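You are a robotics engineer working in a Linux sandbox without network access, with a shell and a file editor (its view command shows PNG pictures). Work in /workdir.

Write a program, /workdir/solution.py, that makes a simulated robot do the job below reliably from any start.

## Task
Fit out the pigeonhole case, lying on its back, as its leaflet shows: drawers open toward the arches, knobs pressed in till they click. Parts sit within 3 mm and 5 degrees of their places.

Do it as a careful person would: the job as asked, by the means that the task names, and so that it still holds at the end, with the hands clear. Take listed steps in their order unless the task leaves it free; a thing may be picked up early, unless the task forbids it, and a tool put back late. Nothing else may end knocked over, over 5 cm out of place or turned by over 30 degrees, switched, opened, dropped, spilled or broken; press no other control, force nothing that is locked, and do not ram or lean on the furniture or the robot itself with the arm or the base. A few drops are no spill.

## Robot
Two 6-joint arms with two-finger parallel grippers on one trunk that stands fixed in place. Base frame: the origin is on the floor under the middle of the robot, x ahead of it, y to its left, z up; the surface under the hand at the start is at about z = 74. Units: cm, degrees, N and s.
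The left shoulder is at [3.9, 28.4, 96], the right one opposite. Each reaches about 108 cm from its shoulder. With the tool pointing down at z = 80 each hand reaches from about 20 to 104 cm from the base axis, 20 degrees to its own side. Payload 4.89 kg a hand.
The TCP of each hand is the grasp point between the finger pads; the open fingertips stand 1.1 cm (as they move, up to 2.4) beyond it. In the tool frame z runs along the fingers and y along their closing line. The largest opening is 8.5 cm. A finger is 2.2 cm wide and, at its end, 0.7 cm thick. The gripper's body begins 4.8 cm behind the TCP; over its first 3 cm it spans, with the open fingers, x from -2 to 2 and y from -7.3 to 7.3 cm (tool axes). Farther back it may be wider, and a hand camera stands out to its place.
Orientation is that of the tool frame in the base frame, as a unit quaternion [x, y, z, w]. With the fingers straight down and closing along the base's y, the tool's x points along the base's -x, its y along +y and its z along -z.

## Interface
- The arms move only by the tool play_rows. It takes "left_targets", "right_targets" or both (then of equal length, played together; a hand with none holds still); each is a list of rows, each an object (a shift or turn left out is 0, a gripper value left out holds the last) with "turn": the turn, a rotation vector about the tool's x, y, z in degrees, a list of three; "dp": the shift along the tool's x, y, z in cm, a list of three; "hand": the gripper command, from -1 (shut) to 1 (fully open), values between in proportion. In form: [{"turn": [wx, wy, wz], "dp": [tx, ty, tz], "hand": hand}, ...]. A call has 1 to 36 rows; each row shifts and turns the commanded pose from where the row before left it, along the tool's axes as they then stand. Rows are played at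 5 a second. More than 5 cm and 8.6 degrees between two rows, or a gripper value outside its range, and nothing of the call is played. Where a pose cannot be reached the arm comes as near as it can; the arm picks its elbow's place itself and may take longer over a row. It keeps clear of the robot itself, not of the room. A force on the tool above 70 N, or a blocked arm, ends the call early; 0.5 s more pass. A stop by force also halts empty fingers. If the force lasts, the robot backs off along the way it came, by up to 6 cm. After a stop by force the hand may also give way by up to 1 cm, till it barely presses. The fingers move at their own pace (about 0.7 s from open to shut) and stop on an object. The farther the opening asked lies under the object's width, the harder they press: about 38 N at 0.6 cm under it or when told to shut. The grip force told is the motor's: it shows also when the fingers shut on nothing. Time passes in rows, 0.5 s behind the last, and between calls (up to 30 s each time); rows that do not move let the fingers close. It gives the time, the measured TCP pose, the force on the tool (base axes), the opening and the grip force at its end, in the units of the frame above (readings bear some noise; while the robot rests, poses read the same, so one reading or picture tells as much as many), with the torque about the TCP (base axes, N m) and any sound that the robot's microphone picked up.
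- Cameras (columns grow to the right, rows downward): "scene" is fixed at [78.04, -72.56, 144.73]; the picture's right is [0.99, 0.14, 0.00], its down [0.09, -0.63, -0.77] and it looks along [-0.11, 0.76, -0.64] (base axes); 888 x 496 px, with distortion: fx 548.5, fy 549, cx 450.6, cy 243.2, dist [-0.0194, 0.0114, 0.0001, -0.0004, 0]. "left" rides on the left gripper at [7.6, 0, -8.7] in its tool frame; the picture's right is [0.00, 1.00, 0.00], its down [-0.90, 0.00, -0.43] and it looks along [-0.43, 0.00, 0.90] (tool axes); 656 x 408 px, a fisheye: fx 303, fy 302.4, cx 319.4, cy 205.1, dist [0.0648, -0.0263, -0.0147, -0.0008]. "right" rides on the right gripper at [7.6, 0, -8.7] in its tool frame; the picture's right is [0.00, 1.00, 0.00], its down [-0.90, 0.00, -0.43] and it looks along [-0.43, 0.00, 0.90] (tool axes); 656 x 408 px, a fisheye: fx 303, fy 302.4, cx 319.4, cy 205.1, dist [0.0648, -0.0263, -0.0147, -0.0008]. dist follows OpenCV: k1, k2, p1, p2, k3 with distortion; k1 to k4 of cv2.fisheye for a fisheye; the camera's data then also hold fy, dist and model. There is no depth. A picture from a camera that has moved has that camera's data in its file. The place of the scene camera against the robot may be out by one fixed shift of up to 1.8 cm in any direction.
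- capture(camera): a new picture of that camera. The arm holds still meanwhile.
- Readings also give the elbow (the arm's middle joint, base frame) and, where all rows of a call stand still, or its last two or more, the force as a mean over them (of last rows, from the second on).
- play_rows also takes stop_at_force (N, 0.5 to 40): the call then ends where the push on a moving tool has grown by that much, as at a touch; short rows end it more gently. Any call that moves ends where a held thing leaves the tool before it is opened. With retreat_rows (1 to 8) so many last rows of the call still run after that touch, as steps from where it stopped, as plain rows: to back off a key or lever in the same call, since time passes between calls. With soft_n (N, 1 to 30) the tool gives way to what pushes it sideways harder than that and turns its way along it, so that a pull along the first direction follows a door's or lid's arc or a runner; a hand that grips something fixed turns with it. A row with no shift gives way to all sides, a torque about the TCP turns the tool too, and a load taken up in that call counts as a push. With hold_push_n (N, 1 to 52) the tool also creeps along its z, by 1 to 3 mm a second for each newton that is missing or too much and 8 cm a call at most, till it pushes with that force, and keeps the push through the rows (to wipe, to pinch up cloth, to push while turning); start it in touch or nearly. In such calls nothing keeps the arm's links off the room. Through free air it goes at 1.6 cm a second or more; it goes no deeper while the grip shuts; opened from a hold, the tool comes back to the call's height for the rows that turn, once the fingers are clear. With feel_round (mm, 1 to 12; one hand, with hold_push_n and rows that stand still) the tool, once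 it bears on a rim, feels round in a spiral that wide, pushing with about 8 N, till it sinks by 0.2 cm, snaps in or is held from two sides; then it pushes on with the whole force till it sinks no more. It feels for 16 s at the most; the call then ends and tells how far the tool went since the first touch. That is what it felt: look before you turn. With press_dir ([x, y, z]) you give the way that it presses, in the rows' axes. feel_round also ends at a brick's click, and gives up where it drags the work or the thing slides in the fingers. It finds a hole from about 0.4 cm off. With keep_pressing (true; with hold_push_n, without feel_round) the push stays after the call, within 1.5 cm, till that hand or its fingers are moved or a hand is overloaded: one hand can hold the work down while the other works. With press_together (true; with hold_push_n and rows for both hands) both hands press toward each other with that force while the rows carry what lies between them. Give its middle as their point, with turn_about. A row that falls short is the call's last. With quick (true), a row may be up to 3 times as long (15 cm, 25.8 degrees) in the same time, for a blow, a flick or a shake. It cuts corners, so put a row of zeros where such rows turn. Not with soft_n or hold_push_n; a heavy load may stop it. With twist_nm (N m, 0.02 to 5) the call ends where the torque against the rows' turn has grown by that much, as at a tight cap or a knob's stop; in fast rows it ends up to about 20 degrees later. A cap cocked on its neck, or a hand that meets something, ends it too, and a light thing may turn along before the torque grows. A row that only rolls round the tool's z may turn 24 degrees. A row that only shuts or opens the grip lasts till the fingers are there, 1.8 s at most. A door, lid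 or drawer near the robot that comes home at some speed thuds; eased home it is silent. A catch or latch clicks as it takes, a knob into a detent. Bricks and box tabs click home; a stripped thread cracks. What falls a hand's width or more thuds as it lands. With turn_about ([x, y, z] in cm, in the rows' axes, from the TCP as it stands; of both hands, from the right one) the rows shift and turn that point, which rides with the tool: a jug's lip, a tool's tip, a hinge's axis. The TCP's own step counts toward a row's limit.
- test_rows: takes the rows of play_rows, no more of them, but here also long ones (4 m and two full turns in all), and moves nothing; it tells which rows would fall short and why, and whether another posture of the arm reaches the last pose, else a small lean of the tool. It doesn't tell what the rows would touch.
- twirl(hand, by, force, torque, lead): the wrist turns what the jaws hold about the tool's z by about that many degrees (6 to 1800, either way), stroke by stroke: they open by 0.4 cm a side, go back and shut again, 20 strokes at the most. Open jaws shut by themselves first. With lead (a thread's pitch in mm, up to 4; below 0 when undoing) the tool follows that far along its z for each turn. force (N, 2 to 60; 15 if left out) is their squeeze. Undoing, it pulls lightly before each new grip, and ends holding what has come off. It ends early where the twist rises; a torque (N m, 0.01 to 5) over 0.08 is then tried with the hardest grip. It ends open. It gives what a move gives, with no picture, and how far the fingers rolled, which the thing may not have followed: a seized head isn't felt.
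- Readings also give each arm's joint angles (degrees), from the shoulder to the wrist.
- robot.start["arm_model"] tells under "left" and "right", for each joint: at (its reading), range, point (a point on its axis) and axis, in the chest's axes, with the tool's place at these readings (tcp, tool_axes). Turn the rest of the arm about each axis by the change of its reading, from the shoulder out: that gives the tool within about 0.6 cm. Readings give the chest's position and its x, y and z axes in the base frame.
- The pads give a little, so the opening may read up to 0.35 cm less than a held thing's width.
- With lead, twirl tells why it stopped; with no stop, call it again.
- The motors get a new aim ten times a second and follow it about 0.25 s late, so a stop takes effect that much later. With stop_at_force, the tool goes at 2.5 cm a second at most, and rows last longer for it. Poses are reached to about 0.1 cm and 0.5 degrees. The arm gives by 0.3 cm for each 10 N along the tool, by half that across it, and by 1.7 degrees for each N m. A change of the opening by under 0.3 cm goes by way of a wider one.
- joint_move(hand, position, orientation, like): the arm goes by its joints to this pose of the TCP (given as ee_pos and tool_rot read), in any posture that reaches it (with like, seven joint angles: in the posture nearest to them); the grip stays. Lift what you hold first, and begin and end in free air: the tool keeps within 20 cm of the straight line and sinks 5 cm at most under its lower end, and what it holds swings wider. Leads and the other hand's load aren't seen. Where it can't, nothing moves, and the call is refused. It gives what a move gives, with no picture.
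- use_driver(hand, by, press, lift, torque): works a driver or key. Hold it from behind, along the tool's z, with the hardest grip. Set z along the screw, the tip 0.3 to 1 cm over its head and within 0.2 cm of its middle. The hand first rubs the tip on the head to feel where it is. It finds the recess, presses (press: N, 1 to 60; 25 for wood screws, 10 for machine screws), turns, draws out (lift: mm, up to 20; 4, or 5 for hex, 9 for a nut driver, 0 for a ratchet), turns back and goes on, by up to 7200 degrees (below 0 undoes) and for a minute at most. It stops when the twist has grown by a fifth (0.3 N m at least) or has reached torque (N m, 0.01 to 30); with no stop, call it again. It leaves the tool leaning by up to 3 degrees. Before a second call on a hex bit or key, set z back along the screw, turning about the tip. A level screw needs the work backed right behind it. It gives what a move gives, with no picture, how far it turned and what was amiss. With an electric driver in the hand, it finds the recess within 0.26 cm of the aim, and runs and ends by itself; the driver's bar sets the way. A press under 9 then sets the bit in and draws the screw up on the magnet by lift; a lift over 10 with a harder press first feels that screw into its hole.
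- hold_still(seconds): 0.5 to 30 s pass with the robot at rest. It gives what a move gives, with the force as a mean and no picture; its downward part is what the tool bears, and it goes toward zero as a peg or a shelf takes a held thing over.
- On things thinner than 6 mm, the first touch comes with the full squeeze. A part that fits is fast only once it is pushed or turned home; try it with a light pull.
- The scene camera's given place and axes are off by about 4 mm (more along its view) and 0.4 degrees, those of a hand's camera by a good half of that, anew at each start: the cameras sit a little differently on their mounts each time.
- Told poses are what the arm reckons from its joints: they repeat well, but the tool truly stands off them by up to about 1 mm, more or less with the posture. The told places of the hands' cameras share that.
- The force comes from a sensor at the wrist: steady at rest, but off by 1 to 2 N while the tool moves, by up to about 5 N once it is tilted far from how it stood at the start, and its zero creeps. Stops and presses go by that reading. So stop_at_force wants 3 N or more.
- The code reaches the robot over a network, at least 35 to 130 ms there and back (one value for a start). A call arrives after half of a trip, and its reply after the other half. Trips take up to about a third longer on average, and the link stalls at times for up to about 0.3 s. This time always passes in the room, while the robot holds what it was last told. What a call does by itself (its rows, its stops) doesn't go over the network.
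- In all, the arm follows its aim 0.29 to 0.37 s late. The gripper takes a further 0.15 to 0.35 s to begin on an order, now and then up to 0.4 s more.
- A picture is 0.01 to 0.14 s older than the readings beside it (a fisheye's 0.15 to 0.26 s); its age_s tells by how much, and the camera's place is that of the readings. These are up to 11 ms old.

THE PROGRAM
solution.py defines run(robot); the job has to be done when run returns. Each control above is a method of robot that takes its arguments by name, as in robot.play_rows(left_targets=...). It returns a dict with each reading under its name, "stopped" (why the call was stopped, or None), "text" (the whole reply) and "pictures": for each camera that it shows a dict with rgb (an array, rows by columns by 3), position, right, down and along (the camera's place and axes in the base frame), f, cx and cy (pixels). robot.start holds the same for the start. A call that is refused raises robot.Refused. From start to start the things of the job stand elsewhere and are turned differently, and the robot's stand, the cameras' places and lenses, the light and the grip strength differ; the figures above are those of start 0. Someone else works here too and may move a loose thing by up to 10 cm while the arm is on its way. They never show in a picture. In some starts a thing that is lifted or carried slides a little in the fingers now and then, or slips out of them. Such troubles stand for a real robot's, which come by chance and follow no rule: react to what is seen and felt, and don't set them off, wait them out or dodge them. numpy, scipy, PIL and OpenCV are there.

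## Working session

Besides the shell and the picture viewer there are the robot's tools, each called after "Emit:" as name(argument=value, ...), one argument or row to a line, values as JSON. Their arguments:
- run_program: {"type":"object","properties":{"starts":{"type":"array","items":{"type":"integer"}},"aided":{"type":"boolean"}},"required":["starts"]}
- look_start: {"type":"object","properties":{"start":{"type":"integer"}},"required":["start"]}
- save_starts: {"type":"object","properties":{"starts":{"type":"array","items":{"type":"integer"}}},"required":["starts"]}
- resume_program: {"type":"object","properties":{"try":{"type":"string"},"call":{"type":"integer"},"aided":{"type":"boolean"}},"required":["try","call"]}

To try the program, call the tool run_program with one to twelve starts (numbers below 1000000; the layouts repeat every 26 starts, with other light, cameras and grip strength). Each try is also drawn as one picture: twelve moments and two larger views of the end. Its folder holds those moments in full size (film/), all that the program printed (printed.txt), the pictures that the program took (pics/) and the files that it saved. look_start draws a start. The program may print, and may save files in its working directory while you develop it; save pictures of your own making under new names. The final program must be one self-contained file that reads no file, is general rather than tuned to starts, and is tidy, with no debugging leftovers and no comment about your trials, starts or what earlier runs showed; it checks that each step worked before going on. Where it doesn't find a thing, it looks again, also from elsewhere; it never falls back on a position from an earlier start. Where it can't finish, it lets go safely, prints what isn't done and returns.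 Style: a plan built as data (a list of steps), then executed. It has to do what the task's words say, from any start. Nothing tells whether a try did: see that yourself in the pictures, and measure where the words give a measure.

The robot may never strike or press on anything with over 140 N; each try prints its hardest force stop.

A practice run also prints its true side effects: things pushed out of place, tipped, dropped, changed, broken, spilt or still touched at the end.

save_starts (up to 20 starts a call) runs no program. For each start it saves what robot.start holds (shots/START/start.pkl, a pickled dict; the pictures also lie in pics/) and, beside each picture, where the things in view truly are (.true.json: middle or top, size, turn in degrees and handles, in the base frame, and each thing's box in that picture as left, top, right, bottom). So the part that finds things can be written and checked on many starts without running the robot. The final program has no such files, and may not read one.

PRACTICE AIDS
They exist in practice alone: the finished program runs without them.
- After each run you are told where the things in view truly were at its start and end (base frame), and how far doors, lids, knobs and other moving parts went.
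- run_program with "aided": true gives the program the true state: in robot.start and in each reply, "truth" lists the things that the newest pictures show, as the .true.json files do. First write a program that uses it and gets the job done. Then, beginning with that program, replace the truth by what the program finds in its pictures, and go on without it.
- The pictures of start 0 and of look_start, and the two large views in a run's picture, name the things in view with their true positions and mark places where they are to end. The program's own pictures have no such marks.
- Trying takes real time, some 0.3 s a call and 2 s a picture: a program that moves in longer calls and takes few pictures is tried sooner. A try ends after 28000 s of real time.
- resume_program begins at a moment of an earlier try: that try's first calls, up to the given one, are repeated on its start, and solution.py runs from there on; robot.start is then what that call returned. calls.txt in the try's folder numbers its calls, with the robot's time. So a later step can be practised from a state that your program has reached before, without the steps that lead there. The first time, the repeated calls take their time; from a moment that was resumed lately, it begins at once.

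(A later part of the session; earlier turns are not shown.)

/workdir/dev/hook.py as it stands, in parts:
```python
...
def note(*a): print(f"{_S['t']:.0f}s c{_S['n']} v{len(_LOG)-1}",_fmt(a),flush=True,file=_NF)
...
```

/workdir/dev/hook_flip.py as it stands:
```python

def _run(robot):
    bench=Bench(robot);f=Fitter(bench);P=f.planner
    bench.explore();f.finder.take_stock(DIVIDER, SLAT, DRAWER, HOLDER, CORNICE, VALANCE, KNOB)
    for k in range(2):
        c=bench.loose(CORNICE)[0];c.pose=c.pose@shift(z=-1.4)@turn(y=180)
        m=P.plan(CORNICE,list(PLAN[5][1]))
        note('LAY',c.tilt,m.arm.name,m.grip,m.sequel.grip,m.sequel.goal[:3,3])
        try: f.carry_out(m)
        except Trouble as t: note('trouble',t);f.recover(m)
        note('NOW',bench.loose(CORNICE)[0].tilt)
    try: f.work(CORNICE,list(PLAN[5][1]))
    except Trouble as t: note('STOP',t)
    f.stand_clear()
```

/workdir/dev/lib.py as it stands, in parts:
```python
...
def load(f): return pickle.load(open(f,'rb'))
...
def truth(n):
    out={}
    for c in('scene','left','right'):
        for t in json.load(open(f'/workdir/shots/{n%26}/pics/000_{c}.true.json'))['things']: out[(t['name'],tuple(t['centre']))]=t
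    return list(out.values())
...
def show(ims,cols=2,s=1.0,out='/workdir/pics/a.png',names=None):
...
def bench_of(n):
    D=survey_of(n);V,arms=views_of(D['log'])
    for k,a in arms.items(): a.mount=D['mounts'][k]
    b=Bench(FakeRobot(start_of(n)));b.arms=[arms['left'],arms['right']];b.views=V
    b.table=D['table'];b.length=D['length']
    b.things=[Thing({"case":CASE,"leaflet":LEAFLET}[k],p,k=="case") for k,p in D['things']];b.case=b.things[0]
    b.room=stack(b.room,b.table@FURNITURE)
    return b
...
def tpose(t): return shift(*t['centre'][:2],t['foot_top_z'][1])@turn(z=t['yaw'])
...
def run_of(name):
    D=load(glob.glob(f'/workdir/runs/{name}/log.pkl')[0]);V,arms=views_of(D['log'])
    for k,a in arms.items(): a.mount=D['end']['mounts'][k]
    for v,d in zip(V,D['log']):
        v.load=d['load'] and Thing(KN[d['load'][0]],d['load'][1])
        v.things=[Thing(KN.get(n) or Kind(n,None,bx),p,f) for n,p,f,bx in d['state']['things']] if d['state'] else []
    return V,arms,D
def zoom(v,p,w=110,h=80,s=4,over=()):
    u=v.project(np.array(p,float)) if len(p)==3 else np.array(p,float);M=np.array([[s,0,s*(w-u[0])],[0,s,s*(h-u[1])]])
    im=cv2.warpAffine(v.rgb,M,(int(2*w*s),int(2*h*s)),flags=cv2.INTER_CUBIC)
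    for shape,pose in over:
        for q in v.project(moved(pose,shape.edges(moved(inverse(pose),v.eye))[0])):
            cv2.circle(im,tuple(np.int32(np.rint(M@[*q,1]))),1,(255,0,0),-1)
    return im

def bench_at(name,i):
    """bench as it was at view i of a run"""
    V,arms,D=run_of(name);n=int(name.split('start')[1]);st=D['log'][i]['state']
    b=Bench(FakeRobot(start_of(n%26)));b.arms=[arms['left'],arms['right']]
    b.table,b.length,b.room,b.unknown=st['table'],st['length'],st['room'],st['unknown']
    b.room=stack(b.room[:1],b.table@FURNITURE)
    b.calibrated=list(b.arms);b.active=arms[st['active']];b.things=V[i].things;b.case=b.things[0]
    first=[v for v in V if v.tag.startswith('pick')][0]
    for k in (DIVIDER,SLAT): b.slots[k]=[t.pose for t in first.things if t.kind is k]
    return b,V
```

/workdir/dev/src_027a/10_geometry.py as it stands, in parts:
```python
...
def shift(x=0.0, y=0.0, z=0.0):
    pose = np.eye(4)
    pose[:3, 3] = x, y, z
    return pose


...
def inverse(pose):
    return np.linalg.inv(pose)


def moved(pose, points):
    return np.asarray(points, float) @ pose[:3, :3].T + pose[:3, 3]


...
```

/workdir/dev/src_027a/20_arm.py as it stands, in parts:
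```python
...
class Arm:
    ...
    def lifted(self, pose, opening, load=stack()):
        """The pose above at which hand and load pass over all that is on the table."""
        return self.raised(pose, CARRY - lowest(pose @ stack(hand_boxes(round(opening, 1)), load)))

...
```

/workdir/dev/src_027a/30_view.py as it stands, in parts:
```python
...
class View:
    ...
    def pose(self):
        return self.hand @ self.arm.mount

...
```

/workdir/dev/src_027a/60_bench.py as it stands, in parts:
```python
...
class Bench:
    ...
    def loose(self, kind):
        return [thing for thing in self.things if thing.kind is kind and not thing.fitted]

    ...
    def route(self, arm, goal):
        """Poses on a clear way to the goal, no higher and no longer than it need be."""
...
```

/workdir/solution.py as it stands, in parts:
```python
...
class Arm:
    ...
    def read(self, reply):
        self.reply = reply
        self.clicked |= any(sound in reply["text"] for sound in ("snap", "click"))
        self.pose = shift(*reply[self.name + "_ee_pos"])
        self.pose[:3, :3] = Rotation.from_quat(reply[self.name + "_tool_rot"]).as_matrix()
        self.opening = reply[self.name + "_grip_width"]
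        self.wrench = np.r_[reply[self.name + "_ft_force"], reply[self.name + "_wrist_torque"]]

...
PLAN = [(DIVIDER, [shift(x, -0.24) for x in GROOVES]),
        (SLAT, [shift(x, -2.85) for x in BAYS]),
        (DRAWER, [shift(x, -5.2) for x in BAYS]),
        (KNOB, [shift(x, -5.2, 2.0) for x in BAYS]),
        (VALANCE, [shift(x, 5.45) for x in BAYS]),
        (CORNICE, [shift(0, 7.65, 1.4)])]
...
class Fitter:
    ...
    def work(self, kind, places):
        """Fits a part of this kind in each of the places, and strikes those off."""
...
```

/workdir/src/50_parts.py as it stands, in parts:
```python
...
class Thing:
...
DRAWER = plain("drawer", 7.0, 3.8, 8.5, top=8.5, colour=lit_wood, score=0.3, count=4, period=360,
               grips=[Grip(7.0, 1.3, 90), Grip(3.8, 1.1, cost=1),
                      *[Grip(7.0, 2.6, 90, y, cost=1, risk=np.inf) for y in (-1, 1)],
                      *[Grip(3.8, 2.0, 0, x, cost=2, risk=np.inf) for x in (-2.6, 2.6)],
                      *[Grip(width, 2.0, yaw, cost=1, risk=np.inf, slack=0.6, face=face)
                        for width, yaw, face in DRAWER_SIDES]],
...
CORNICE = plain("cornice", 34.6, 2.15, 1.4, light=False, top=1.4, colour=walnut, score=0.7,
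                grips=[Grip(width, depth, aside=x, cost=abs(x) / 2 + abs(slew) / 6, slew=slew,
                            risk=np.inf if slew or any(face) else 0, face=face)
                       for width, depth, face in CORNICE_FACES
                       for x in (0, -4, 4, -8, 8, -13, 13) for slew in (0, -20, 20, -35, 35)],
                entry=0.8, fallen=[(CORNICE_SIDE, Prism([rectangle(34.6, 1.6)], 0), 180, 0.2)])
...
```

Emit:
run_program(
  starts=[0,2,6,7],
)

```text
start 0: the program ran to its end; ended at 159 s after 83 calls; force stops 0; side effects: none; picture: runs/028_start0/film.png
truly, at the start (base frame, cm): pigeonhole case middle [64.9, 12.9, 79.2], turned -45.0 degrees; grooved divider middle [41.9, 37.0, 78.6], turned -45.0 degrees; grooved divider middle [45.3, 33.6, 78.6], turned -45.0 degrees; grooved divider middle [48.7, 30.2, 78.6], turned -45.0 degrees; shelf slat middle [79.7, -9.4, 78.6], turned -45.0 degrees; stamp drawer middle [28.6, 25.4, 78.2], turned -107.0 degrees; arched valance middle [46.8, 13.8, 74.4], turned 128.0 degrees; shelf slat middle [82.8, -6.3, 78.6], turned -45.0 degrees; stamp drawer middle [40.2, 9.5, 78.2], turned 38.0 degrees; arched valance middle [62.2, -15.7, 74.4], turned -10.0 degrees; shelf slat middle [85.9, -3.2, 78.6], turned -45.0 degrees; stamp drawer middle [33.9, 18.2, 78.2], turned -55.0 degrees; arched valance middle [59.2, -4.2, 74.4], turned -30.0 degrees; shelf slat middle [89.0, -0.1, 78.6], turned -45.0 degrees; stamp drawer middle [49.1, 1.0, 78.2], turned 127.0 degrees; arched valance middle [74.5, -9.1, 74.4], turned 137.0 degrees
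truly, at the end (base frame, cm): pigeonhole case middle [64.9, 12.9, 79.2], turned -45.0 degrees; grooved divider middle [41.9, 37.0, 78.6], turned -45.0 degrees; grooved divider middle [45.3, 33.6, 78.6], turned -45.0 degrees; grooved divider middle [48.7, 30.2, 78.6], turned -45.0 degrees; shelf slat middle [79.7, -9.4, 78.6], turned -45.0 degrees; stamp drawer middle [28.6, 25.4, 78.2], turned -107.0 degrees; arched valance middle [46.8, 13.8, 74.4], turned 128.0 degrees; shelf slat middle [82.8, -6.3, 78.6], turned -45.0 degrees; stamp drawer middle [40.2, 9.5, 78.2], turned 38.0 degrees; arched valance middle [62.2, -15.7, 74.4], turned -10.0 degrees; shelf slat middle [85.9, -3.2, 78.6], turned -45.0 degrees; stamp drawer middle [33.9, 18.2, 78.2], turned -55.0 degrees; arched valance middle [59.2, -4.2, 74.4], turned -30.0 degrees; shelf slat middle [89.0, -0.1, 78.6], turned -45.0 degrees; stamp drawer middle [49.1, 1.0, 78.2], turned 127.0 degrees; arched valance middle [74.5, -9.1, 74.4], turned 137.0 degrees
EXC Trouble('no cornice can be taken to its place')

start 2: the program ran to its end; ended at 157 s after 84 calls; force stops 0; side effects: none; picture: runs/028_start2/film.png
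truly, at the start (base frame, cm): pigeonhole case middle [68.4, 23.5, 79.2], turned -45.0 degrees; grooved divider middle [45.5, 47.6, 78.6], turned -45.0 degrees; grooved divider middle [48.9, 44.2, 78.6], turned -45.0 degrees; grooved divider middle [52.3, 40.8, 78.6], turned -45.0 degrees; shelf slat middle [83.2, 1.2, 78.6], turned -45.0 degrees; stamp drawer middle [37.3, 36.4, 78.2], turned 73.0 degrees; arched valance middle [58.5, 3.5, 74.4], turned -4.0 degrees; shelf slat middle [86.3, 4.3, 78.6], turned -45.0 degrees; stamp drawer middle [35.0, 26.7, 78.2], turned -37.0 degrees; arched valance middle [68.8, -5.2, 74.4], turned -46.0 degrees; shelf slat middle [89.4, 7.4, 78.6], turned -45.0 degrees; stamp drawer middle [44.1, 29.2, 78.2], turned 122.0 degrees; arched valance middle [64.1, 7.8, 74.4], turned -37.0 degrees; shelf slat middle [92.6, 10.5, 78.6], turned -45.0 degrees; stamp drawer middle [47.4, 17.3, 78.2], turned 7.0 degrees; arched valance middle [73.1, 0.2, 74.4], turned -42.0 degrees
truly, at the end (base frame, cm): pigeonhole case middle [68.4, 23.5, 79.2], turned -45.0 degrees; grooved divider middle [45.5, 47.6, 78.6], turned -45.0 degrees; grooved divider middle [48.9, 44.2, 78.6], turned -45.0 degrees; grooved divider middle [52.3, 40.8, 78.6], turned -45.0 degrees; shelf slat middle [83.2, 1.2, 78.6], turned -45.0 degrees; stamp drawer middle [37.3, 36.4, 78.2], turned 73.0 degrees; arched valance middle [58.5, 3.5, 74.4], turned -4.0 degrees; shelf slat middle [86.3, 4.3, 78.6], turned -45.0 degrees; stamp drawer middle [35.0, 26.7, 78.2], turned -37.0 degrees; arched valance middle [68.8, -5.2, 74.4], turned -46.0 degrees; shelf slat middle [89.4, 7.4, 78.6], turned -45.0 degrees; stamp drawer middle [44.1, 29.2, 78.2], turned 122.0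 degrees; arched valance middle [64.1, 7.8, 74.4], turned -37.0 degrees; shelf slat middle [92.6, 10.5, 78.6], turned -45.0 degrees; stamp drawer middle [47.4, 17.3, 78.2], turned 7.0 degrees; arched valance middle [73.1, 0.2, 74.4], turned -42.0 degrees
EXC Trouble('no cornice can be taken to its place')

start 6: the program ran to its end; ended at 116 s after 65 calls; force stops 0; side effects: none; picture: runs/028_start6/film.png
truly, at the start (base frame, cm): pigeonhole case middle [60.0, -51.8, 79.2], turned -90.0 degrees; grooved divider middle [60.8, -18.5, 78.6], turned -90.0 degrees; grooved divider middle [60.8, -23.3, 78.6], turned -90.0 degrees; grooved divider middle [60.8, -28.1, 78.6], turned -90.0 degrees; shelf slat middle [54.7, -78.0, 78.6], turned -90.0 degrees; stamp drawer middle [42.7, -32.9, 78.2], turned 44.0 degrees; arched valance middle [43.1, -63.0, 74.4], turned -27.0 degrees; shelf slat middle [59.1, -78.0, 78.6], turned -90.0 degrees; stamp drawer middle [41.1, -19.9, 78.2], turned -147.0 degrees; arched valance middle [43.5, -74.9, 74.4], turned 17.0 degrees; shelf slat middle [63.5, -78.0, 78.6], turned -90.0 degrees; stamp drawer middle [76.6, -33.5, 78.2], turned 99.0 degrees; arched valance middle [42.2, -53.1, 74.4], turned 4.0 degrees; shelf slat middle [67.9, -78.0, 78.6], turned -90.0 degrees; stamp drawer middle [44.1, -42.9, 78.2], turned 165.0 degrees; arched valance middle [53.2, -91.4, 74.4], turned 139.0 degrees
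truly, at the end (base frame, cm): pigeonhole case middle [60.0, -51.8, 79.2], turned -90.0 degrees; grooved divider middle [60.8, -18.5, 78.6], turned -90.0 degrees; grooved divider middle [60.8, -23.3, 78.6], turned -90.0 degrees; grooved divider middle [60.8, -28.1, 78.6], turned -90.0 degrees; shelf slat middle [54.7, -78.0, 78.6], turned -90.0 degrees; stamp drawer middle [42.7, -32.9, 78.2], turned 44.0 degrees; arched valance middle [43.1, -63.0, 74.4], turned -27.0 degrees; shelf slat middle [59.1, -78.0, 78.6], turned -90.0 degrees; stamp drawer middle [41.1, -19.9, 78.2], turned -147.0 degrees; arched valance middle [43.5, -74.9, 74.4], turned 17.0 degrees; shelf slat middle [63.5, -78.0, 78.6], turned -90.0 degrees; stamp drawer middle [76.6, -33.5, 78.2], turned 99.0 degrees; arched valance middle [42.2, -53.1, 74.4], turned 4.0 degrees; shelf slat middle [67.9, -78.0, 78.6], turned -90.0 degrees; stamp drawer middle [44.1, -42.9, 78.2], turned 165.0 degrees; walnut cornice middle [76.4, -80.1, 74.7], turned 85.0 degrees
EXC Trouble('no cornice can be taken to its place')

start 7: the program ran to its end; ended at 114 s after 65 calls; force stops 0; side effects: none; picture: runs/028_start7/film.png
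truly, at the start (base frame, cm): pigeonhole case middle [50.0, -36.8, 79.2], turned -90.0 degrees; grooved divider middle [50.8, -3.5, 78.6], turned -90.0 degrees; grooved divider middle [50.8, -8.3, 78.6], turned -90.0 degrees; grooved divider middle [50.8, -13.1, 78.6], turned -90.0 degrees; shelf slat middle [44.7, -63.0, 78.6], turned -90.0 degrees; stamp drawer middle [30.9, -3.6, 78.2], turned -108.0 degrees; arched valance middle [30.4, -41.6, 74.4], turned 103.0 degrees; shelf slat middle [49.1, -63.0, 78.6], turned -90.0 degrees; stamp drawer middle [62.3, -22.2, 78.2], turned 96.0 degrees; arched valance middle [29.0, -55.8, 74.4], turned -74.0 degrees; shelf slat middle [53.5, -63.0, 78.6], turned -90.0 degrees; stamp drawer middle [29.9, -24.2, 78.2], turned -44.0 degrees; arched valance middle [36.7, -43.6, 74.4], turned -88.0 degrees; shelf slat middle [57.9, -63.0, 78.6], turned -90.0 degrees; stamp drawer middle [36.0, -33.3, 78.2], turned -88.0 degrees; arched valance middle [38.6, -57.6, 74.4], turned 13.0 degrees
truly, at the end (base frame, cm): pigeonhole case middle [50.0, -36.8, 79.2], turned -90.0 degrees; grooved divider middle [50.8, -3.5, 78.6], turned -90.0 degrees; grooved divider middle [50.8, -8.3, 78.6], turned -90.0 degrees; grooved divider middle [50.8, -13.1, 78.6], turned -90.0 degrees; shelf slat middle [44.7, -63.0, 78.6], turned -90.0 degrees; stamp drawer middle [30.9, -3.6, 78.2], turned -108.0 degrees; arched valance middle [30.4, -41.6, 74.4], turned 103.0 degrees; shelf slat middle [49.1, -63.0, 78.6], turned -90.0 degrees; stamp drawer middle [62.3, -22.2, 78.2], turned 96.0 degrees; arched valance middle [29.0, -55.8, 74.4], turned -74.0 degrees; shelf slat middle [53.5, -63.0, 78.6], turned -90.0 degrees; stamp drawer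 middle [29.9, -24.2, 78.2], turned -44.0 degrees; arched valance middle [36.7, -43.6, 74.4], turned -88.0 degrees; shelf slat middle [57.9, -63.0, 78.6], turned -90.0 degrees; stamp drawer middle [36.0, -33.3, 78.2], turned -88.0 degrees; arched valance middle [38.6, -57.6, 74.4], turned 13.0 degrees
EXC Trouble('no cornice can be taken to its place')
```

```bash
cd /workdir && python - <<'EOF'
s=open('dev/hook_flip.py').read()
s=s.replace("    for k in range(2):\n","    for kind,places in PLAN[:5]: f.work(kind,list(places))\n    note('FLIP')\n    for k in range(2):\n")
open('dev/hook_flip.py','w').write(s)
EOF
cat src/*.py dev/hook.py dev/hook_flip.py > solution.py && python -m py_compile solution.py
```

```text
(no output)
```

Emit:
run_program(
  starts=[90,91,92,93],
)

```text
start 90: the program ran to its end; ended at 2306 s after 1311 calls; force stops 0; side effects: case cornice is still touched; picture: runs/029_start90/film.png
truly, at the start (base frame, cm): pigeonhole case middle [68.4, 9.3, 79.2], turned -45.0 degrees; grooved divider middle [45.5, 33.4, 78.6], turned -45.0 degrees; grooved divider middle [48.9, 30.1, 78.6], turned -45.0 degrees; grooved divider middle [52.3, 26.7, 78.6], turned -45.0 degrees; shelf slat middle [83.2, -12.9, 78.6], turned -45.0 degrees; stamp drawer middle [38.3, 17.9, 78.2], turned 70.0 degrees; arched valance middle [71.6, -13.3, 74.4], turned -15.0 degrees; shelf slat middle [86.3, -9.8, 78.6], turned -45.0 degrees; stamp drawer middle [46.4, 11.5, 78.2], turned 110.0 degrees; arched valance middle [61.5, -16.8, 74.4], turned -40.0 degrees; shelf slat middle [89.4, -6.7, 78.6], turned -45.0 degrees; stamp drawer middle [53.1, -0.3, 78.2], turned -75.0 degrees; arched valance middle [61.4, -6.7, 74.4], turned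 -46.0 degrees; shelf slat middle [92.6, -3.6, 78.6], turned -45.0 degrees; stamp drawer middle [84.7, 16.3, 78.2], turned 150.0 degrees; arched valance middle [82.2, -19.5, 74.4], turned 135.0 degrees
truly, at the end (base frame, cm): pigeonhole case middle [68.5, 9.4, 79.2], turned -45.0 degrees; grooved divider middle [62.5, 15.0, 79.0], turned -45.0 degrees; grooved divider middle [68.4, 9.3, 79.0], turned -45.0 degrees; grooved divider middle [74.3, 3.5, 79.0], turned -44.0 degrees; shelf slat middle [57.7, 16.0, 79.0], turned -45.0 degrees; stamp drawer middle [62.0, 8.7, 79.0], turned -44.0 degrees; arched valance middle [69.4, 16.1, 82.8], turned -44.0 degrees; shelf slat middle [63.6, 10.2, 79.0], turned -44.0 degrees; stamp drawer middle [56.1, 14.3, 79.0], turned -44.0 degrees; arched valance middle [81.2, 4.7, 82.8], turned -44.0 degrees; shelf slat middle [69.5, 4.5, 79.0], turned -44.0 degrees; stamp drawer middle [67.8, 2.8, 79.0], turned -44.0 degrees; arched valance middle [63.6, 21.9, 82.8], turned -45.0 degrees; shelf slat middle [75.3, -1.2, 79.0], turned -45.0 degrees; stamp drawer middle [73.6, -3.0, 79.0], turned -45.0 degrees; arched valance middle [75.2, 10.4, 82.8], turned -44.0 degrees
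EXC Trouble('there is no room to put the cornice down')

start 91: the program ran to its end; ended at 1686 s after 1094 calls; force stops 0; side effects: none; picture: runs/029_start91/film.png
truly, at the start (base frame, cm): pigeonhole case middle [55.0, -31.8, 79.2], turned -90.0 degrees; grooved divider middle [55.8, 1.5, 78.6], turned -90.0 degrees; grooved divider middle [55.8, -3.3, 78.6], turned -90.0 degrees; grooved divider middle [55.8, -8.1, 78.6], turned -90.0 degrees; shelf slat middle [49.7, -58.0, 78.6], turned -90.0 degrees; stamp drawer middle [39.4, -0.8, 78.2], turned 179.0 degrees; arched valance middle [33.8, -37.6, 74.4], turned 144.0 degrees; shelf slat middle [54.1, -58.0, 78.6], turned -90.0 degrees; stamp drawer middle [41.7, -9.6, 78.2], turned 166.0 degrees; arched valance middle [36.8, -52.7, 74.4], turned -93.0 degrees; shelf slat middle [58.5, -58.0, 78.6], turned -90.0 degrees; stamp drawer middle [70.8, -32.0, 78.2], turned -55.0 degrees; arched valance middle [41.1, -40.6, 74.4], turned -88.0 degrees; shelf slat middle [62.9, -58.0, 78.6], turned -90.0 degrees; stamp drawer middle [38.7, -25.5, 78.2], turned 147.0 degrees; arched valance middle [44.3, -52.2, 74.4], turned 12.0 degrees
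truly, at the end (base frame, cm): pigeonhole case middle [55.0, -31.8, 79.2], turned -90.0 degrees; grooved divider middle [54.7, -23.6, 79.0], turned -90.0 degrees; grooved divider middle [53.8, -36.1, 75.3], turned -177.0 degrees; grooved divider middle [54.7, -31.8, 80.0], turned -90.0 degrees; shelf slat middle [49.7, -58.0, 78.6], turned -90.0 degrees; stamp drawer middle [39.4, -0.8, 78.2], turned 179.0 degrees; arched valance middle [33.8, -37.6, 74.4], turned 144.0 degrees; shelf slat middle [54.1, -58.0, 78.6], turned -90.0 degrees; stamp drawer middle [41.7, -9.6, 78.2], turned 166.0 degrees; arched valance middle [36.8, -52.7, 74.4], turned -93.0 degrees; shelf slat middle [58.5, -58.0, 78.6], turned -90.0 degrees; stamp drawer middle [70.8, -32.0, 78.2], turned -55.0 degrees; arched valance middle [41.1, -40.6, 74.4], turned -88.0 degrees; shelf slat middle [62.9, -58.0, 78.6], turned -90.0 degrees; stamp drawer middle [38.7, -25.5, 78.2], turned 147.0 degrees; arched valance middle [44.3, -52.2, 74.4], turned 12.0 degrees
EXC Trouble('too much went wrong with the divider')

start 92: the program ran to its end; ended at 3814 s after 1940 calls; force stops 0; side effects: none; picture: runs/029_start92/film.png
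truly, at the start (base frame, cm): pigeonhole case middle [72.0, 5.8, 79.2], turned -45.0 degrees; grooved divider middle [49.0, 29.9, 78.6], turned -45.0 degrees; grooved divider middle [52.4, 26.5, 78.6], turned -45.0 degrees; grooved divider middle [55.8, 23.1, 78.6], turned -45.0 degrees; shelf slat middle [86.8, -16.5, 78.6], turned -45.0 degrees; stamp drawer middle [39.8, 15.3, 78.2], turned -19.0 degrees; arched valance middle [66.7, -16.3, 74.4], turned -34.0 degrees; shelf slat middle [89.9, -13.4, 78.6], turned -45.0 degrees; stamp drawer middle [48.2, 5.2, 78.2], turned -118.0 degrees; arched valance middle [105.7, -29.0, 74.4], turned 97.0 degrees; shelf slat middle [93.0, -10.3, 78.6], turned -45.0 degrees; stamp drawer middle [58.3, 0.4, 78.2], turned 129.0 degrees; arched valance middle [70.7, -11.2, 74.4], turned -45.0 degrees; shelf slat middle [96.1, -7.1, 78.6], turned -45.0 degrees; stamp drawer middle [54.7, -8.4, 78.2], turned -172.0 degrees; arched valance middle [72.5, -24.2, 74.4], turned -2.0 degrees
truly, at the end (base frame, cm): pigeonhole case middle [72.0, 5.8, 79.2], turned -45.0 degrees; grooved divider middle [66.1, 11.5, 79.0], turned -45.0 degrees; grooved divider middle [71.8, 5.6, 79.0], turned -45.0 degrees; grooved divider middle [77.6, -0.2, 79.0], turned -45.0 degrees; shelf slat middle [61.2, 12.5, 79.0], turned -45.0 degrees; stamp drawer middle [65.3, 5.1, 79.0], turned -45.0 degrees; arched valance middle [78.8, 6.8, 82.8], turned -45.0 degrees; shelf slat middle [67.0, 6.7, 79.0], turned -46.0 degrees; stamp drawer middle [71.1, -0.8, 79.0], turned -45.0 degrees; arched valance middle [84.6, 0.9, 82.8], turned -45.0 degrees; shelf slat middle [72.8, 0.8, 79.0], turned -45.0 degrees; stamp drawer middle [59.5, 10.8, 79.0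], turned -45.0 degrees; arched valance middle [67.1, 18.4, 82.8], turned -46.0 degrees; shelf slat middle [78.6, -5.0, 79.0], turned -44.0 degrees; stamp drawer middle [77.0, -6.6, 79.0], turned -45.0 degrees; arched valance middle [72.9, 12.6, 82.8], turned -45.0 degrees

start 93: the program ran to its end; ended at 1541 s after 893 calls; force stops 0; side effects: case drawer1 on the floor; picture: runs/029_start93/film.png
truly, at the start (base frame, cm): pigeonhole case middle [68.4, 2.3, 79.2], turned -45.0 degrees; grooved divider middle [45.5, 26.4, 78.6], turned -45.0 degrees; grooved divider middle [48.9, 23.0, 78.6], turned -45.0 degrees; grooved divider middle [52.3, 19.6, 78.6], turned -45.0 degrees; shelf slat middle [83.2, -20.0, 78.6], turned -45.0 degrees; stamp drawer middle [33.0, 16.6, 78.2], turned -161.0 degrees; arched valance middle [70.9, -21.6, 74.4], turned 138.0 degrees; shelf slat middle [86.3, -16.9, 78.6], turned -45.0 degrees; stamp drawer middle [35.4, 6.7, 78.2], turned 154.0 degrees; arched valance middle [67.3, -26.7, 74.4], turned -47.0 degrees; shelf slat middle [89.4, -13.8, 78.6], turned -45.0 degrees; stamp drawer middle [44.5, 0.3, 78.2], turned 114.0 degrees; arched valance middle [64.2, -13.9, 74.4], turned -59.0 degrees; shelf slat middle [92.6, -10.7, 78.6], turned -45.0 degrees; stamp drawer middle [54.4, -7.1, 78.2], turned -50.0 degrees; arched valance middle [98.2, -3.9, 74.4], turned 73.0 degrees
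truly, at the end (base frame, cm): pigeonhole case middle [68.4, 2.3, 79.2], turned -45.0 degrees; grooved divider middle [68.4, 2.2, 79.0], turned -45.0 degrees; grooved divider middle [74.1, -3.7, 79.0], turned -45.0 degrees; grooved divider middle [62.5, 8.0, 79.0], turned -45.0 degrees; shelf slat middle [57.7, 9.0, 79.0], turned -45.0 degrees; stamp drawer middle [-0.9, 54.0, 1.9], turned 91.0 degrees; arched valance middle [70.9, -21.6, 74.4], turned 138.0 degrees; shelf slat middle [63.6, 3.2, 79.0], turned -45.0 degrees; stamp drawer middle [56.0, 7.2, 79.0], turned -45.0 degrees; arched valance middle [67.3, -26.7, 74.4], turned -47.0 degrees; shelf slat middle [75.1, -8.5, 79.0], turned -45.0 degrees; stamp drawer middle [61.9, 1.4, 79.0], turned -45.0 degrees; arched valance middle [64.2, -13.9, 74.4], turned -59.0 degrees; shelf slat middle [69.3, -2.7, 79.0], turned 134.0 degrees; stamp drawer middle [67.7, -4.3, 79.0], turned -45.0 degrees; arched valance middle [98.2, -3.9, 74.4], turned 73.0 degrees
EXC Trouble('no drawer can be taken to its place')
```

```bash
cd /workdir; for r in 90 92; do echo "== $r"; sed -n '/FLIP/,$p' runs/029_start$r/notes.txt | grep -v -E "feel|cand" | sed -e 's/-0\.00/0/g' -e 's/0\.00/0/g' -e 's/  */ /g' | cut -c1-170 | head -64; done
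```

```text
== 90
2235s c1286 v175 FLIP
2235s c1286 v175 LAY 180 right G(2.1,1.05,0,4,0) G(1.4,1.3,0,-4,0) [54.31 0.87 75.08]
2267s c1290 v176 pick 0.87 0.88 [-0.25 0.06 0.07 0 0 0.06]
2275s c1293 v177 pick 0.79 0.78 [0.10 -0.05 -0.09 0 0 -0.16]
2282s c1301 v178 shut 2.20 [0.02 0 0.03 0 0.27 0] 0.94 [-0.01 -0.03 0 0 0 0]
2298s c1307 v179 pick 0.19 0.12 [-0.01 -0.03 0.05 0 -1.03 -1.02]
2306s c1310 v179 trouble the cornice is not where it was
2306s c1311 v179 EXC self.take_hold(move.sequel)
 ~~~~~~~~~~~~~~^^^^^^^^^^^^^
 File "solution.py", line 1689, in take_hold
 raise Trouble(f"the {kind.name} is not where it was")
<run_path>.Trouble: the cornice is not where it was

During handling of the above exception, another exception occurred:

Traceback (most recent call last):
 File "solution.py", line 2094, in run
 try: _run(_Robot(robot))
 ~~~~^^^^^^^^^^^^^^^
 File "solution.py", line 2109, in _run
 except Trouble as t: note('trouble',t);f.recover(m)
 ~~~~~~~~~^^^
 File "solution.py", line 1993, in recover
 self.set_down(move, self.planner.parking(move))
 ~~~~~~~~~~~~~~~~~~~~^^^^^^
 File "solution.py", line 1567, in parking
 raise Trouble(f"there is no room to put the {part.kind.name} down")
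<run_path>.Trouble: there is no room to put the cornice down

2306s c1311 v179 END
== 92
1970s c1169 v147 FLIP
1970s c1169 v147 LAY 180 right G(2.1,1.05,0,4,0) G(1.4,1.3,0,-4,0) [52.06 -0.88 75.08]
2018s c1174 v148 pick 0.90 0.88 [0.09 0.04 0.03 0 0 -0.09]
2026s c1177 v149 pick 0.87 0.48 [0.13 -0.01 0.14 0 0 0.03]
2034s c1185 v150 shut 2.20 [-0.01 0 -0.03 0 -0.23 0] 0.67 [0 0 0 0 0 0]
2053s c1191 v151 pick 0.66 0.41 [0.01 -0.12 -0.13 0 0.03 0.03]
2061s c1194 v152 pick 0.74 0.51 [0.01 -0.30 -0.04 0 -0.11 -0.11]
2065s c1198 v153 shut 1.48 [0.01 0 0 0 -0.11 0] 0.73 [0 0 0 0 0 0]
2097s c1214 v153 shake
2107s c1219 v153 shake
2154s c1241 v157 holes 92.44 []
2154s c1241 v157 holes 87.56 []
2154s c1241 v157 NOW 87.56
2154s c1241 v157 LAY 92.44 right G(1.4,1.3,0,4,0) G(2.1,1.05,0,-4,0) [52.06 -0.88 75.40]
2191s c1245 v158 pick 0.89 0.83 [-0.09 -0.03 0 0 0.07 0]
2200s c1248 v159 pick 0.85 0.51 [-0.19 -0.20 -0.02 0 -0.09 0]
2208s c1256 v160 shut 1.51 [0 0 -0.03 0 0.08 0] 0.83 [0 0 0.01 0 0 0]
2223s c1262 v161 pick 0.92 0.52 [-0.01 0.24 0.13 0 -0.32 0.32]
2231s c1265 v162 pick 0.95 0.58 [0 0.01 0.01 0 0.04 -0.04]
2239s c1273 v163 shut 2.20 [0.02 0 -0.08 0 0.14 0] 0.97 [0 -0.01 0 0 0 0]
2276s c1293 v163 shake
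2288s c1299 v163 shake
2331s c1318 v167 holes 180 [0.41 0.50 1.43 1.13 1.22 1.33]
2331s c1318 v167 holes 0 []
2331s c1318 v167 NOW 180
2331s c1318 v167 move cornice True right [52.28 -1.04 74.00] 180 G(2.1,1.05,0,-4,0) 180 0 4.25
2367s c1322 v168 pick 1.00 0.93 [0.03 0.01 -0.05 0 0 -0.05]
2376s c1325 v169 pick 0.82 0.53 [-0.06 -0.03 -0.06 0 0 0.14]
2384s c1333 v170 shut 2.20 [-0.01 0 0.02 0 -0.04 0] 0.99 [0 -0.02 0 0 0 0]
2401s c1339 v171 pick 0.89 0.49 [0 -0.35 0.08 0 -0.02 -0.02]
2409s c1342 v172 pick 0.87 0.49 [0 -0.17 0 0 -0.06 -0.06]
2417s c1350 v173 shut 1.48 [0.05 0 -0.03 0 0.05 0] 0.87 [0 0 -0.02 0 0 0]
2448s c1366 v173 shake
2454s c1369 v173 shake
2506s c1392 v177 holes 91.98 []
2506s c1392 v177 holes 88.02 []
2506s c1392 v177 move cornice True left [59.31 -10.32 75.16] 88.02 G(1.4,1.3,0,4,0) 180 1.98 4.65
2539s c1397 v178 pick 0.80 0.82 [-0.01 0.01 0.01 0 0.25 -0.01]
2548s c1400 v179 pick 0.86 0.52 [0.11 0.13 0.01 0 -0.14 0]
2556s c1408 v180 shut 1.51 [0.03 0 0.02 0 -0.15 0] 0.50 [0 0 -0.01 0 0 0]
2572s c1414 v181 pick 0.86 0.48 [0 -0.01 0.10 0 -0.10 0.10]
2580s c1417 v182 pick 0.86 0.54 [0 -0.01 0.02 0 0.01 -0.01]
2584s c1421 v183 shut 2.20 [0.02 0 0.01 0 0.05 0] 0.93 [0 0.02 0 0 0 0]
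2659s c1457 v187 holes 180 [0.87 0.39 1.38 0.95 1.52 1.12]
2659s c1457 v187 holes 0 []
2659s c1457 v187 move cornice True right [49.34 1.95 74.00] 180 G(2.1,1.05,0,-4,0) 180 0 4.55
2699s c1462 v188 pick 1.00 0.92 [0.09 0.01 -0.06 0 0 -0.06]
2708s c1465 v189 pick 0.97 0.56 [-0.05 -0.01 -0.05 0 0 0.02]
2715s c1472 v190 shut 2.20 [0.02 0 0.03 0 0.26 0] 0.96 [0 -0.01 0 0 0 0]
2731s c1478 v191 pick 0.87 0.82 [-0.34 -0.26 0.08 0 0.05 0.05]
2740s c1481 v192 pick 0.89 0.49 [-0.32 -0.22 -0.01 0 -0.05 -0.05]
2748s c1489 v193 shut 1.48 [-0.01 0 0 0 -0.09 0] 0.87 [0 0 -0.02 0 0 0]
2789s c1513 v193 shake
2796s c1516 v193 shake
2841s c1535 v197 holes 91.85 []
2841s c1535 v197 holes 88.15 []
2841s c1535 v197 move cornice True right [59.82 -10.91 75.16] 88.15 G(1.4,1.3,0,4,0) 180 1.85 4.34
2877s c1540 v198 pick 0.78 0.79 [-0.13 0 0.03 0 0.21 -0.01]
2886s c1543 v199 pick 0.72 0.35 [-0.11 -0.10 0.02 0 -0.01 0]
2894s c1551 v200 shut 1.51 [0.03 0 -0.06 0 -0.17 0] 0.64 [0 0 0.04 0 0 0]
2914s c1558 v201 pick 0.91 0.53 [0 0.15 0.03 0 0.03 -0.02]
2923s c1561 v202 pick 0.93 0.59 [0 -0.01 -0.03 0 -0.03 0.03]
2931s c1569 v203 shut 2.20 [0.05 0 -0.03 0 -0.10 0] 1.00 [0 -0.01 0 0 0 0]
3000s c1600 v207 holes 180 [0.46 0.34 1.35 1.02 1.78 1.09]
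```

```bash
cd /workdir && for r in 91 93; do echo "== $r"; grep -E "trouble|move|recover|rummage|left the|thud" runs/029_start$r/notes.txt | sed -e 's/-0\.00/0/g' -e 's/0\.00/0/g' -e 's/  */ /g' | cut -c1-190 | head -32; done
```

```text
== 91
109s c65 v21 move divider -8.20 right [55.82 1.57 82.90] 0 G(1.0,2.6,90,0,0.0) -90 0 0
221s c123 v27 move divider 0 right [55.78 -3.22 82.90] 0 G(1.0,2.6,90,0,0.0) -90 0 0
246s c140 v30 trouble the divider is not in the fingers
246s c140 v30 recover divider 0 right [55.87 -3.27 82.90] 0 G(1.0,2.6,90,0,0.0) -90 0 0
306s c171 v39 rummage [1.57 1.55 1.53] [49.56 -36.64 75.42] 89.40
306s c171 v39 move divider 8.20 right [55.79 -8.03 82.90] 0 G(1.0,2.6,90,0,0.0) 90 0 0
541s c331 v49 move divider 8.20 right [54.78 -39.99 89.25] 0 G(1.0,2.6,90,0,0.0) 90 0 0
932s c633 v66 trouble the divider does not go in
932s c633 v66 recover divider 8.20 right [55.04 -39.97 89.12] 0 G(1.0,2.6,90,0,0.0) 90 0 0
981s c652 v69 move divider 8.20 right [55.82 1.57 82.90] 0 G(1.0,2.6,90,0,0.0) -90 10 1.00
996s c659 v71 trouble the divider is not where it was
996s c659 v71 recover divider 8.20 right [55.96 1.42 82.90] 0 G(1.0,2.6,90,0,0.0) -90 10 1.00
1050s c689 v80 rummage [1.48 1.48 1.48] [54.85 0.79 83.75] 8.99
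1050s c689 v80 move divider 0 right [54.85 0.79 83.75] 8.99 G(1.0,2.6,90,0,0.0) -90 5.99 0.80
1145s c749 v86 move divider 0 right [54.81 -31.75 84.29] 0 G(1.0,2.6,90,0,0.0) -90 10 1.00
1229s c802 v92 move divider 0 right [54.80 -31.79 84.29] 0 G(1.0,2.6,90,0,0.0) -90 10 1.00
1319s c859 v98 move divider 0 right [54.79 -31.79 84.29] 0 G(1.0,2.6,90,0,0.0) -90 10 1.00
1413s c918 v104 move divider 0 right [54.80 -31.79 84.31] 0 G(1.0,2.6,90,0,0.0) -90 10 1.00
1500s c973 v110 move divider 0 right [54.81 -31.76 84.29] 0 G(1.0,2.6,90,0,0.0) -90 10 1.00
1595s c1035 v116 move divider 0 right [54.81 -31.72 84.29] 0 G(1.0,2.6,90,0,0.0) -90 10 1.00
== 93
159s c83 v26 move divider -8.20 right [45.53 26.39 82.90] 0 G(1.0,2.6,90,0,0.0) -90 0 0
215s c99 v29 > play_rows [] stopped in row 13 (right hand): the held thing left the tool; the commanded pose is now the measured one
215s c99 v29 trouble the divider is not in the fingers
215s c99 v29 recover divider -8.20 right [45.55 26.41 82.90] 0 G(1.0,2.6,90,0,0.0) -90 0 0
272s c130 v38 rummage [1.60 1.43 1.43] [52.26 19.52 82.90] 0
272s c130 v38 rummage [1.43 1.43 1.41] [45.51 26.28 82.90] 0
272s c130 v38 rummage [1.42 1.21 1.21] [48.85 22.91 82.90] 0
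272s c130 v38 move divider -8.20 left [52.26 19.52 82.90] 0 G(1.0,2.6,90,0,0.0) -90 0 0
379s c189 v44 move divider 0 left [45.51 26.28 82.90] 0 G(1.0,2.6,90,0,0.0) -90 0 0
461s c245 v50 move divider 8.20 left [48.85 22.91 82.90] 0 G(1.0,2.6,90,0,0.0) -90 0 0
543s c300 v56 move slat -12.30 right [83.10 -20.09 82.90] 0 G(0.6,2.6,0,0,0.0) 180 0 0.30
636s c355 v62 move slat -4.10 right [86.25 -17.01 82.90] 0 G(0.6,2.6,0,0,0.0) 180 0 0
716s c408 v68 move slat 4.10 right [89.36 -13.92 82.90] 0 G(0.6,2.6,0,0,0.0) 0 0 0.66
745s c424 v71 trouble the slat is not in the fingers
745s c424 v71 recover slat 4.10 right [89.43 -13.77 82.90] 0 G(0.6,2.6,0,0,0.0) 0 0 0.66
804s c452 v79 rummage [1.41 1.31 1.31] [92.53 -10.71 82.90] 0
804s c452 v79 rummage [1.31 1.31 1.31] [89.53 -13.89 82.90] 0
804s c452 v79 move slat 12.30 right [89.53 -13.89 82.90] 0 G(0.6,2.6,0,0,0.0) 180 0 0.75
893s c505 v85 move slat 4.10 right [92.53 -10.71 82.90] 0 G(0.6,2.6,0,0,0.0) 0 20 3.30
981s c561 v91 move drawer -12.30 right [35.34 6.67 82.50] 0 G(7.0,1.3,90,0.0,0.0) -90 0 0
1074s c619 v97 move drawer -4.10 right [44.49 0.23 82.50] 0 G(7.0,1.3,90,0.0,0.0) -90 0 0
1159s c675 v103 move drawer 4.10 right [54.37 -7.14 82.50] 0 G(7.0,1.3,90,0.0,0.0) -90 0 0
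1235s c731 v109 move drawer 12.30 right [32.93 16.63 82.50] 0 G(7.0,1.3,90,0.0,0.0) -90 0 0
1259s c747 v112 > play_rows [] stopped in row 11 (right hand): the held thing left the tool; the commanded pose is now the measured one
1259s c747 v112 trouble the drawer is not in the fingers
1259s c747 v112 recover drawer 12.30 right [32.97 16.57 82.50] 0 G(7.0,1.3,90,0.0,0.0) -90 0 0
1315s c777 v121 rummage [1.54 1.54 1.54] [32.98 16.17 82.50] 0
1315s c777 v121 move drawer 12.30 left [32.98 16.17 82.50] 0 G(7.0,1.3,90,0.0,0.0) -90 0 0
1349s c790 v124 > play_rows [] heard: thud, thud, thud | stopped in row 10 (left hand): the held thing left the tool; the commanded pose is now the measured one
1349s c790 v124 trouble the left hand did not get where it was sent
1349s c790 v124 recover drawer 12.30 left [32.97 16.16 82.50] 0 G(7.0,1.3,90,0.0,0.0) -90 0 0
1395s c819 v133 rummage [0.71 0.71 0.61] [74.66 -2.91 85.28] 89.83
```

```bash
cd /workdir && export OMP_NUM_THREADS=1 && sed -n '/^22[0-9]s\|^23[0-9]s\|^24[0-9]s/p' runs/029_start91/notes.txt | cut -c1-150 | tail -8; sed -n 134,141p runs/029_start91/calls.txt | tr '\n' ';'; echo; sed -n 786,791p runs/029_start93/calls.txt | tr '\n' ';'; cat > dev/t98.py <<'EOF'
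exec(open('/workdir/dev/lib.py').read())
def note(*a): pass
b,V=bench_at('029_start93',124);arm=b.arms[0];v=V[124];part=[t for t in b.loose(DRAWER)][0]
hold=inverse(part.pose)@v.hand;b.things.remove(part);arm.load=Thing(DRAWER,inverse(hold));arm.opening=7.0
arm.pose=arm.lifted(shift(z=2.5)@v.hand,8.4,arm.load.boxes)
goal=arm.lifted(shift(z=11)@b.case.pose@PLAN[2][1][3]@hold,8.4,arm.load.boxes)
print('\ncase',moved(inverse(b.table),b.case.pose[:3,3]))
for p in [arm.pose]+b.route(arm,goal)[:14]: print(moved(inverse(b.table),(p@arm.load.pose)[:3,3]).round(1),end=' ')
V2,_,_=run_of('029_start90');v=V2[179];c=[t for t in v.things if t.kind is CORNICE][0]
V3,_,_=run_of('029_start92');w=V3[151];d=[t for t in w.things if t.kind is CORNICE][0]
show([zoom(v,(328,204),328,204,1.3,[(CORNICE.shape,c.pose)]),zoom(w,(328,204),328,204,1.3,[(CORNICE.shape,d.pose)])],2)
print()
for n in range(26):
    bb=bench_of(n);print(n,sorted(round(float(moved(inverse(bb.table),tpose(t)[:3,3])[1])) for t in truth(n) if 'drawer' in t['name']),end='; ')
EOF
python dev/t98.py
```

```text
220s c122 v27 in sight None 1.00 [0.05 -0.06 0.00 0.00 0.00 0.10]
221s c123 v27 move divider 0.00 right [55.78 -3.22 82.90] 0.00 G(1.0,2.6,90,0,0.0) -90.00 0.00 0.00
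226s c127 v28 pick 0.93 0.91 [0.05 0.07 0.00 0.00 0.00 0.03]
233s c130 v29 pick 0.88 0.82 [-0.00 0.03 0.00 0.00 0.00 -0.04]
240s c138 v30 shut 1.00 [0.00 0.00 -0.04 -0.00 -0.23 -0.00] 0.94 [0.00 0.01 0.00 -0.00 0.00 0.00]
246s c140 v30 trouble the divider is not in the fingers
246s c140 v30 recover divider 0.00 right [55.87 -3.27 82.90] 0.00 G(1.0,2.6,90,0,0.0) -90.00 0.00 0.00
134 236.7 s play_rows;135 237.6 s play_rows;136 239.0 s play_rows;137 240.1 s hold_still;138 240.1 s capture;139 243.2 s play_rows;140 246.1 s play_rows;141 247.5 s play_rows;
786 1341.7 s play_rows;787 1342.8 s hold_still;788 1342.8 s capture;789 1346.0 s play_rows;790 1348.6 s play_rows;791 1350.5 s play_rows;Traceback (most recent call last):
  File "/workdir/dev/t98.py", line 3, in <module>
    b,V=bench_at('029_start93',124);arm=b.arms[0];v=V[124];part=[t for t in b.loose(DRAWER)][0]
        ~~~~~~~~^^^^^^^^^^^^^^^^^^^
  File "<string>", line 81, in bench_at
IndexError: list index out of range
```

View /workdir/pics/a.png

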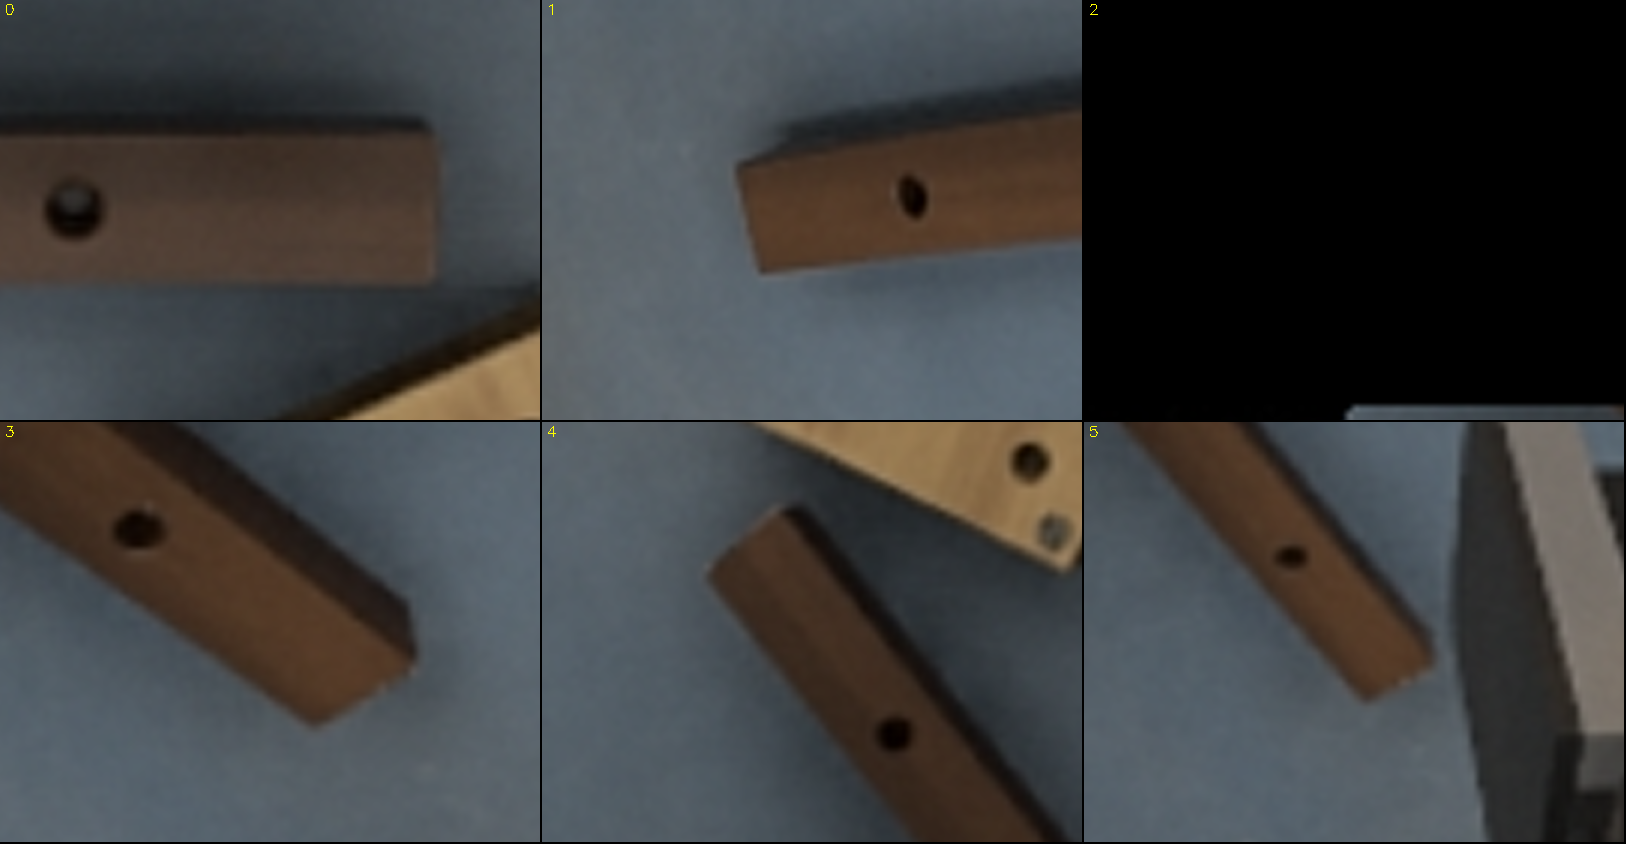

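```bash
cd /workdir && export OMP_NUM_THREADS=1 && sed -i "s/v.tag.startswith('pick')/v.tag.startswith(('pick','take_hold','look\/take_hold')) or 'take_hold' in v.tag/" dev/lib.py && python dev/t98.py
```

```text
case [39.95 27.12  9.3 ]
[ 5.  11.8 21.5] [ 7.  12.5 22.5] [ 9.  13.1 23.4] [11.1 13.8 24.3] [13.4 14.5 25.2] [15.8 15.2 26. ] [18.4 16.  26.7] [21.2 16.7 27.4] [24.2 17.5 27.9] [27.2 18.2 28.2] [30.2 18.9 28.4] [33.2 19.6 28.3] [36.1 20.1 28.1] [38.8 20.6 27.6] [41.2 21.  27.1] 
0 [6, 6, 8, 9]; 1 [4, 6, 12, 41]; 2 [7, 8, 15, 15]; 3 [5, 9, 10, 10]; 4 [3, 5, 12, 12]; 5 [6, 8, 8, 9]; 6 [7, 9, 10, 43]; 7 [6, 7, 12, 38]; 8 [8, 9, 13, 13]; 9 [3, 5, 9, 12]; 10 [4, 4, 10, 13]; 11 [7, 8, 9, 11]; 12 [8, 11, 12, 42]; 13 [10, 11, 14, 42]; 14 [4, 8, 9, 12]; 15 [7, 9, 10, 12]; 16 [7, 8, 12, 15]; 17 [9, 10, 11, 11]; 18 [7, 7, 9, 15]; 19 [5, 8, 8, 10]; 20 [4, 10, 10, 12]; 21 [7, 10, 10, 14]; 22 [6, 8, 11, 16]; 23 [6, 8, 9, 11]; 24 [5, 6, 8, 15]; Traceback (most recent call last):
  File "/workdir/dev/t98.py", line 14, in <module>
    bb=bench_of(n);print(n,sorted(round(float(moved(inverse(bb.table),tpose(t)[:3,3])[1])) for t in truth(n) if 'drawer' in t['name']),end='; ')
  File "<string>", line 47, in bench_of
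  File "<string>", line 45, in survey_of
IndexError: list index out of range
```

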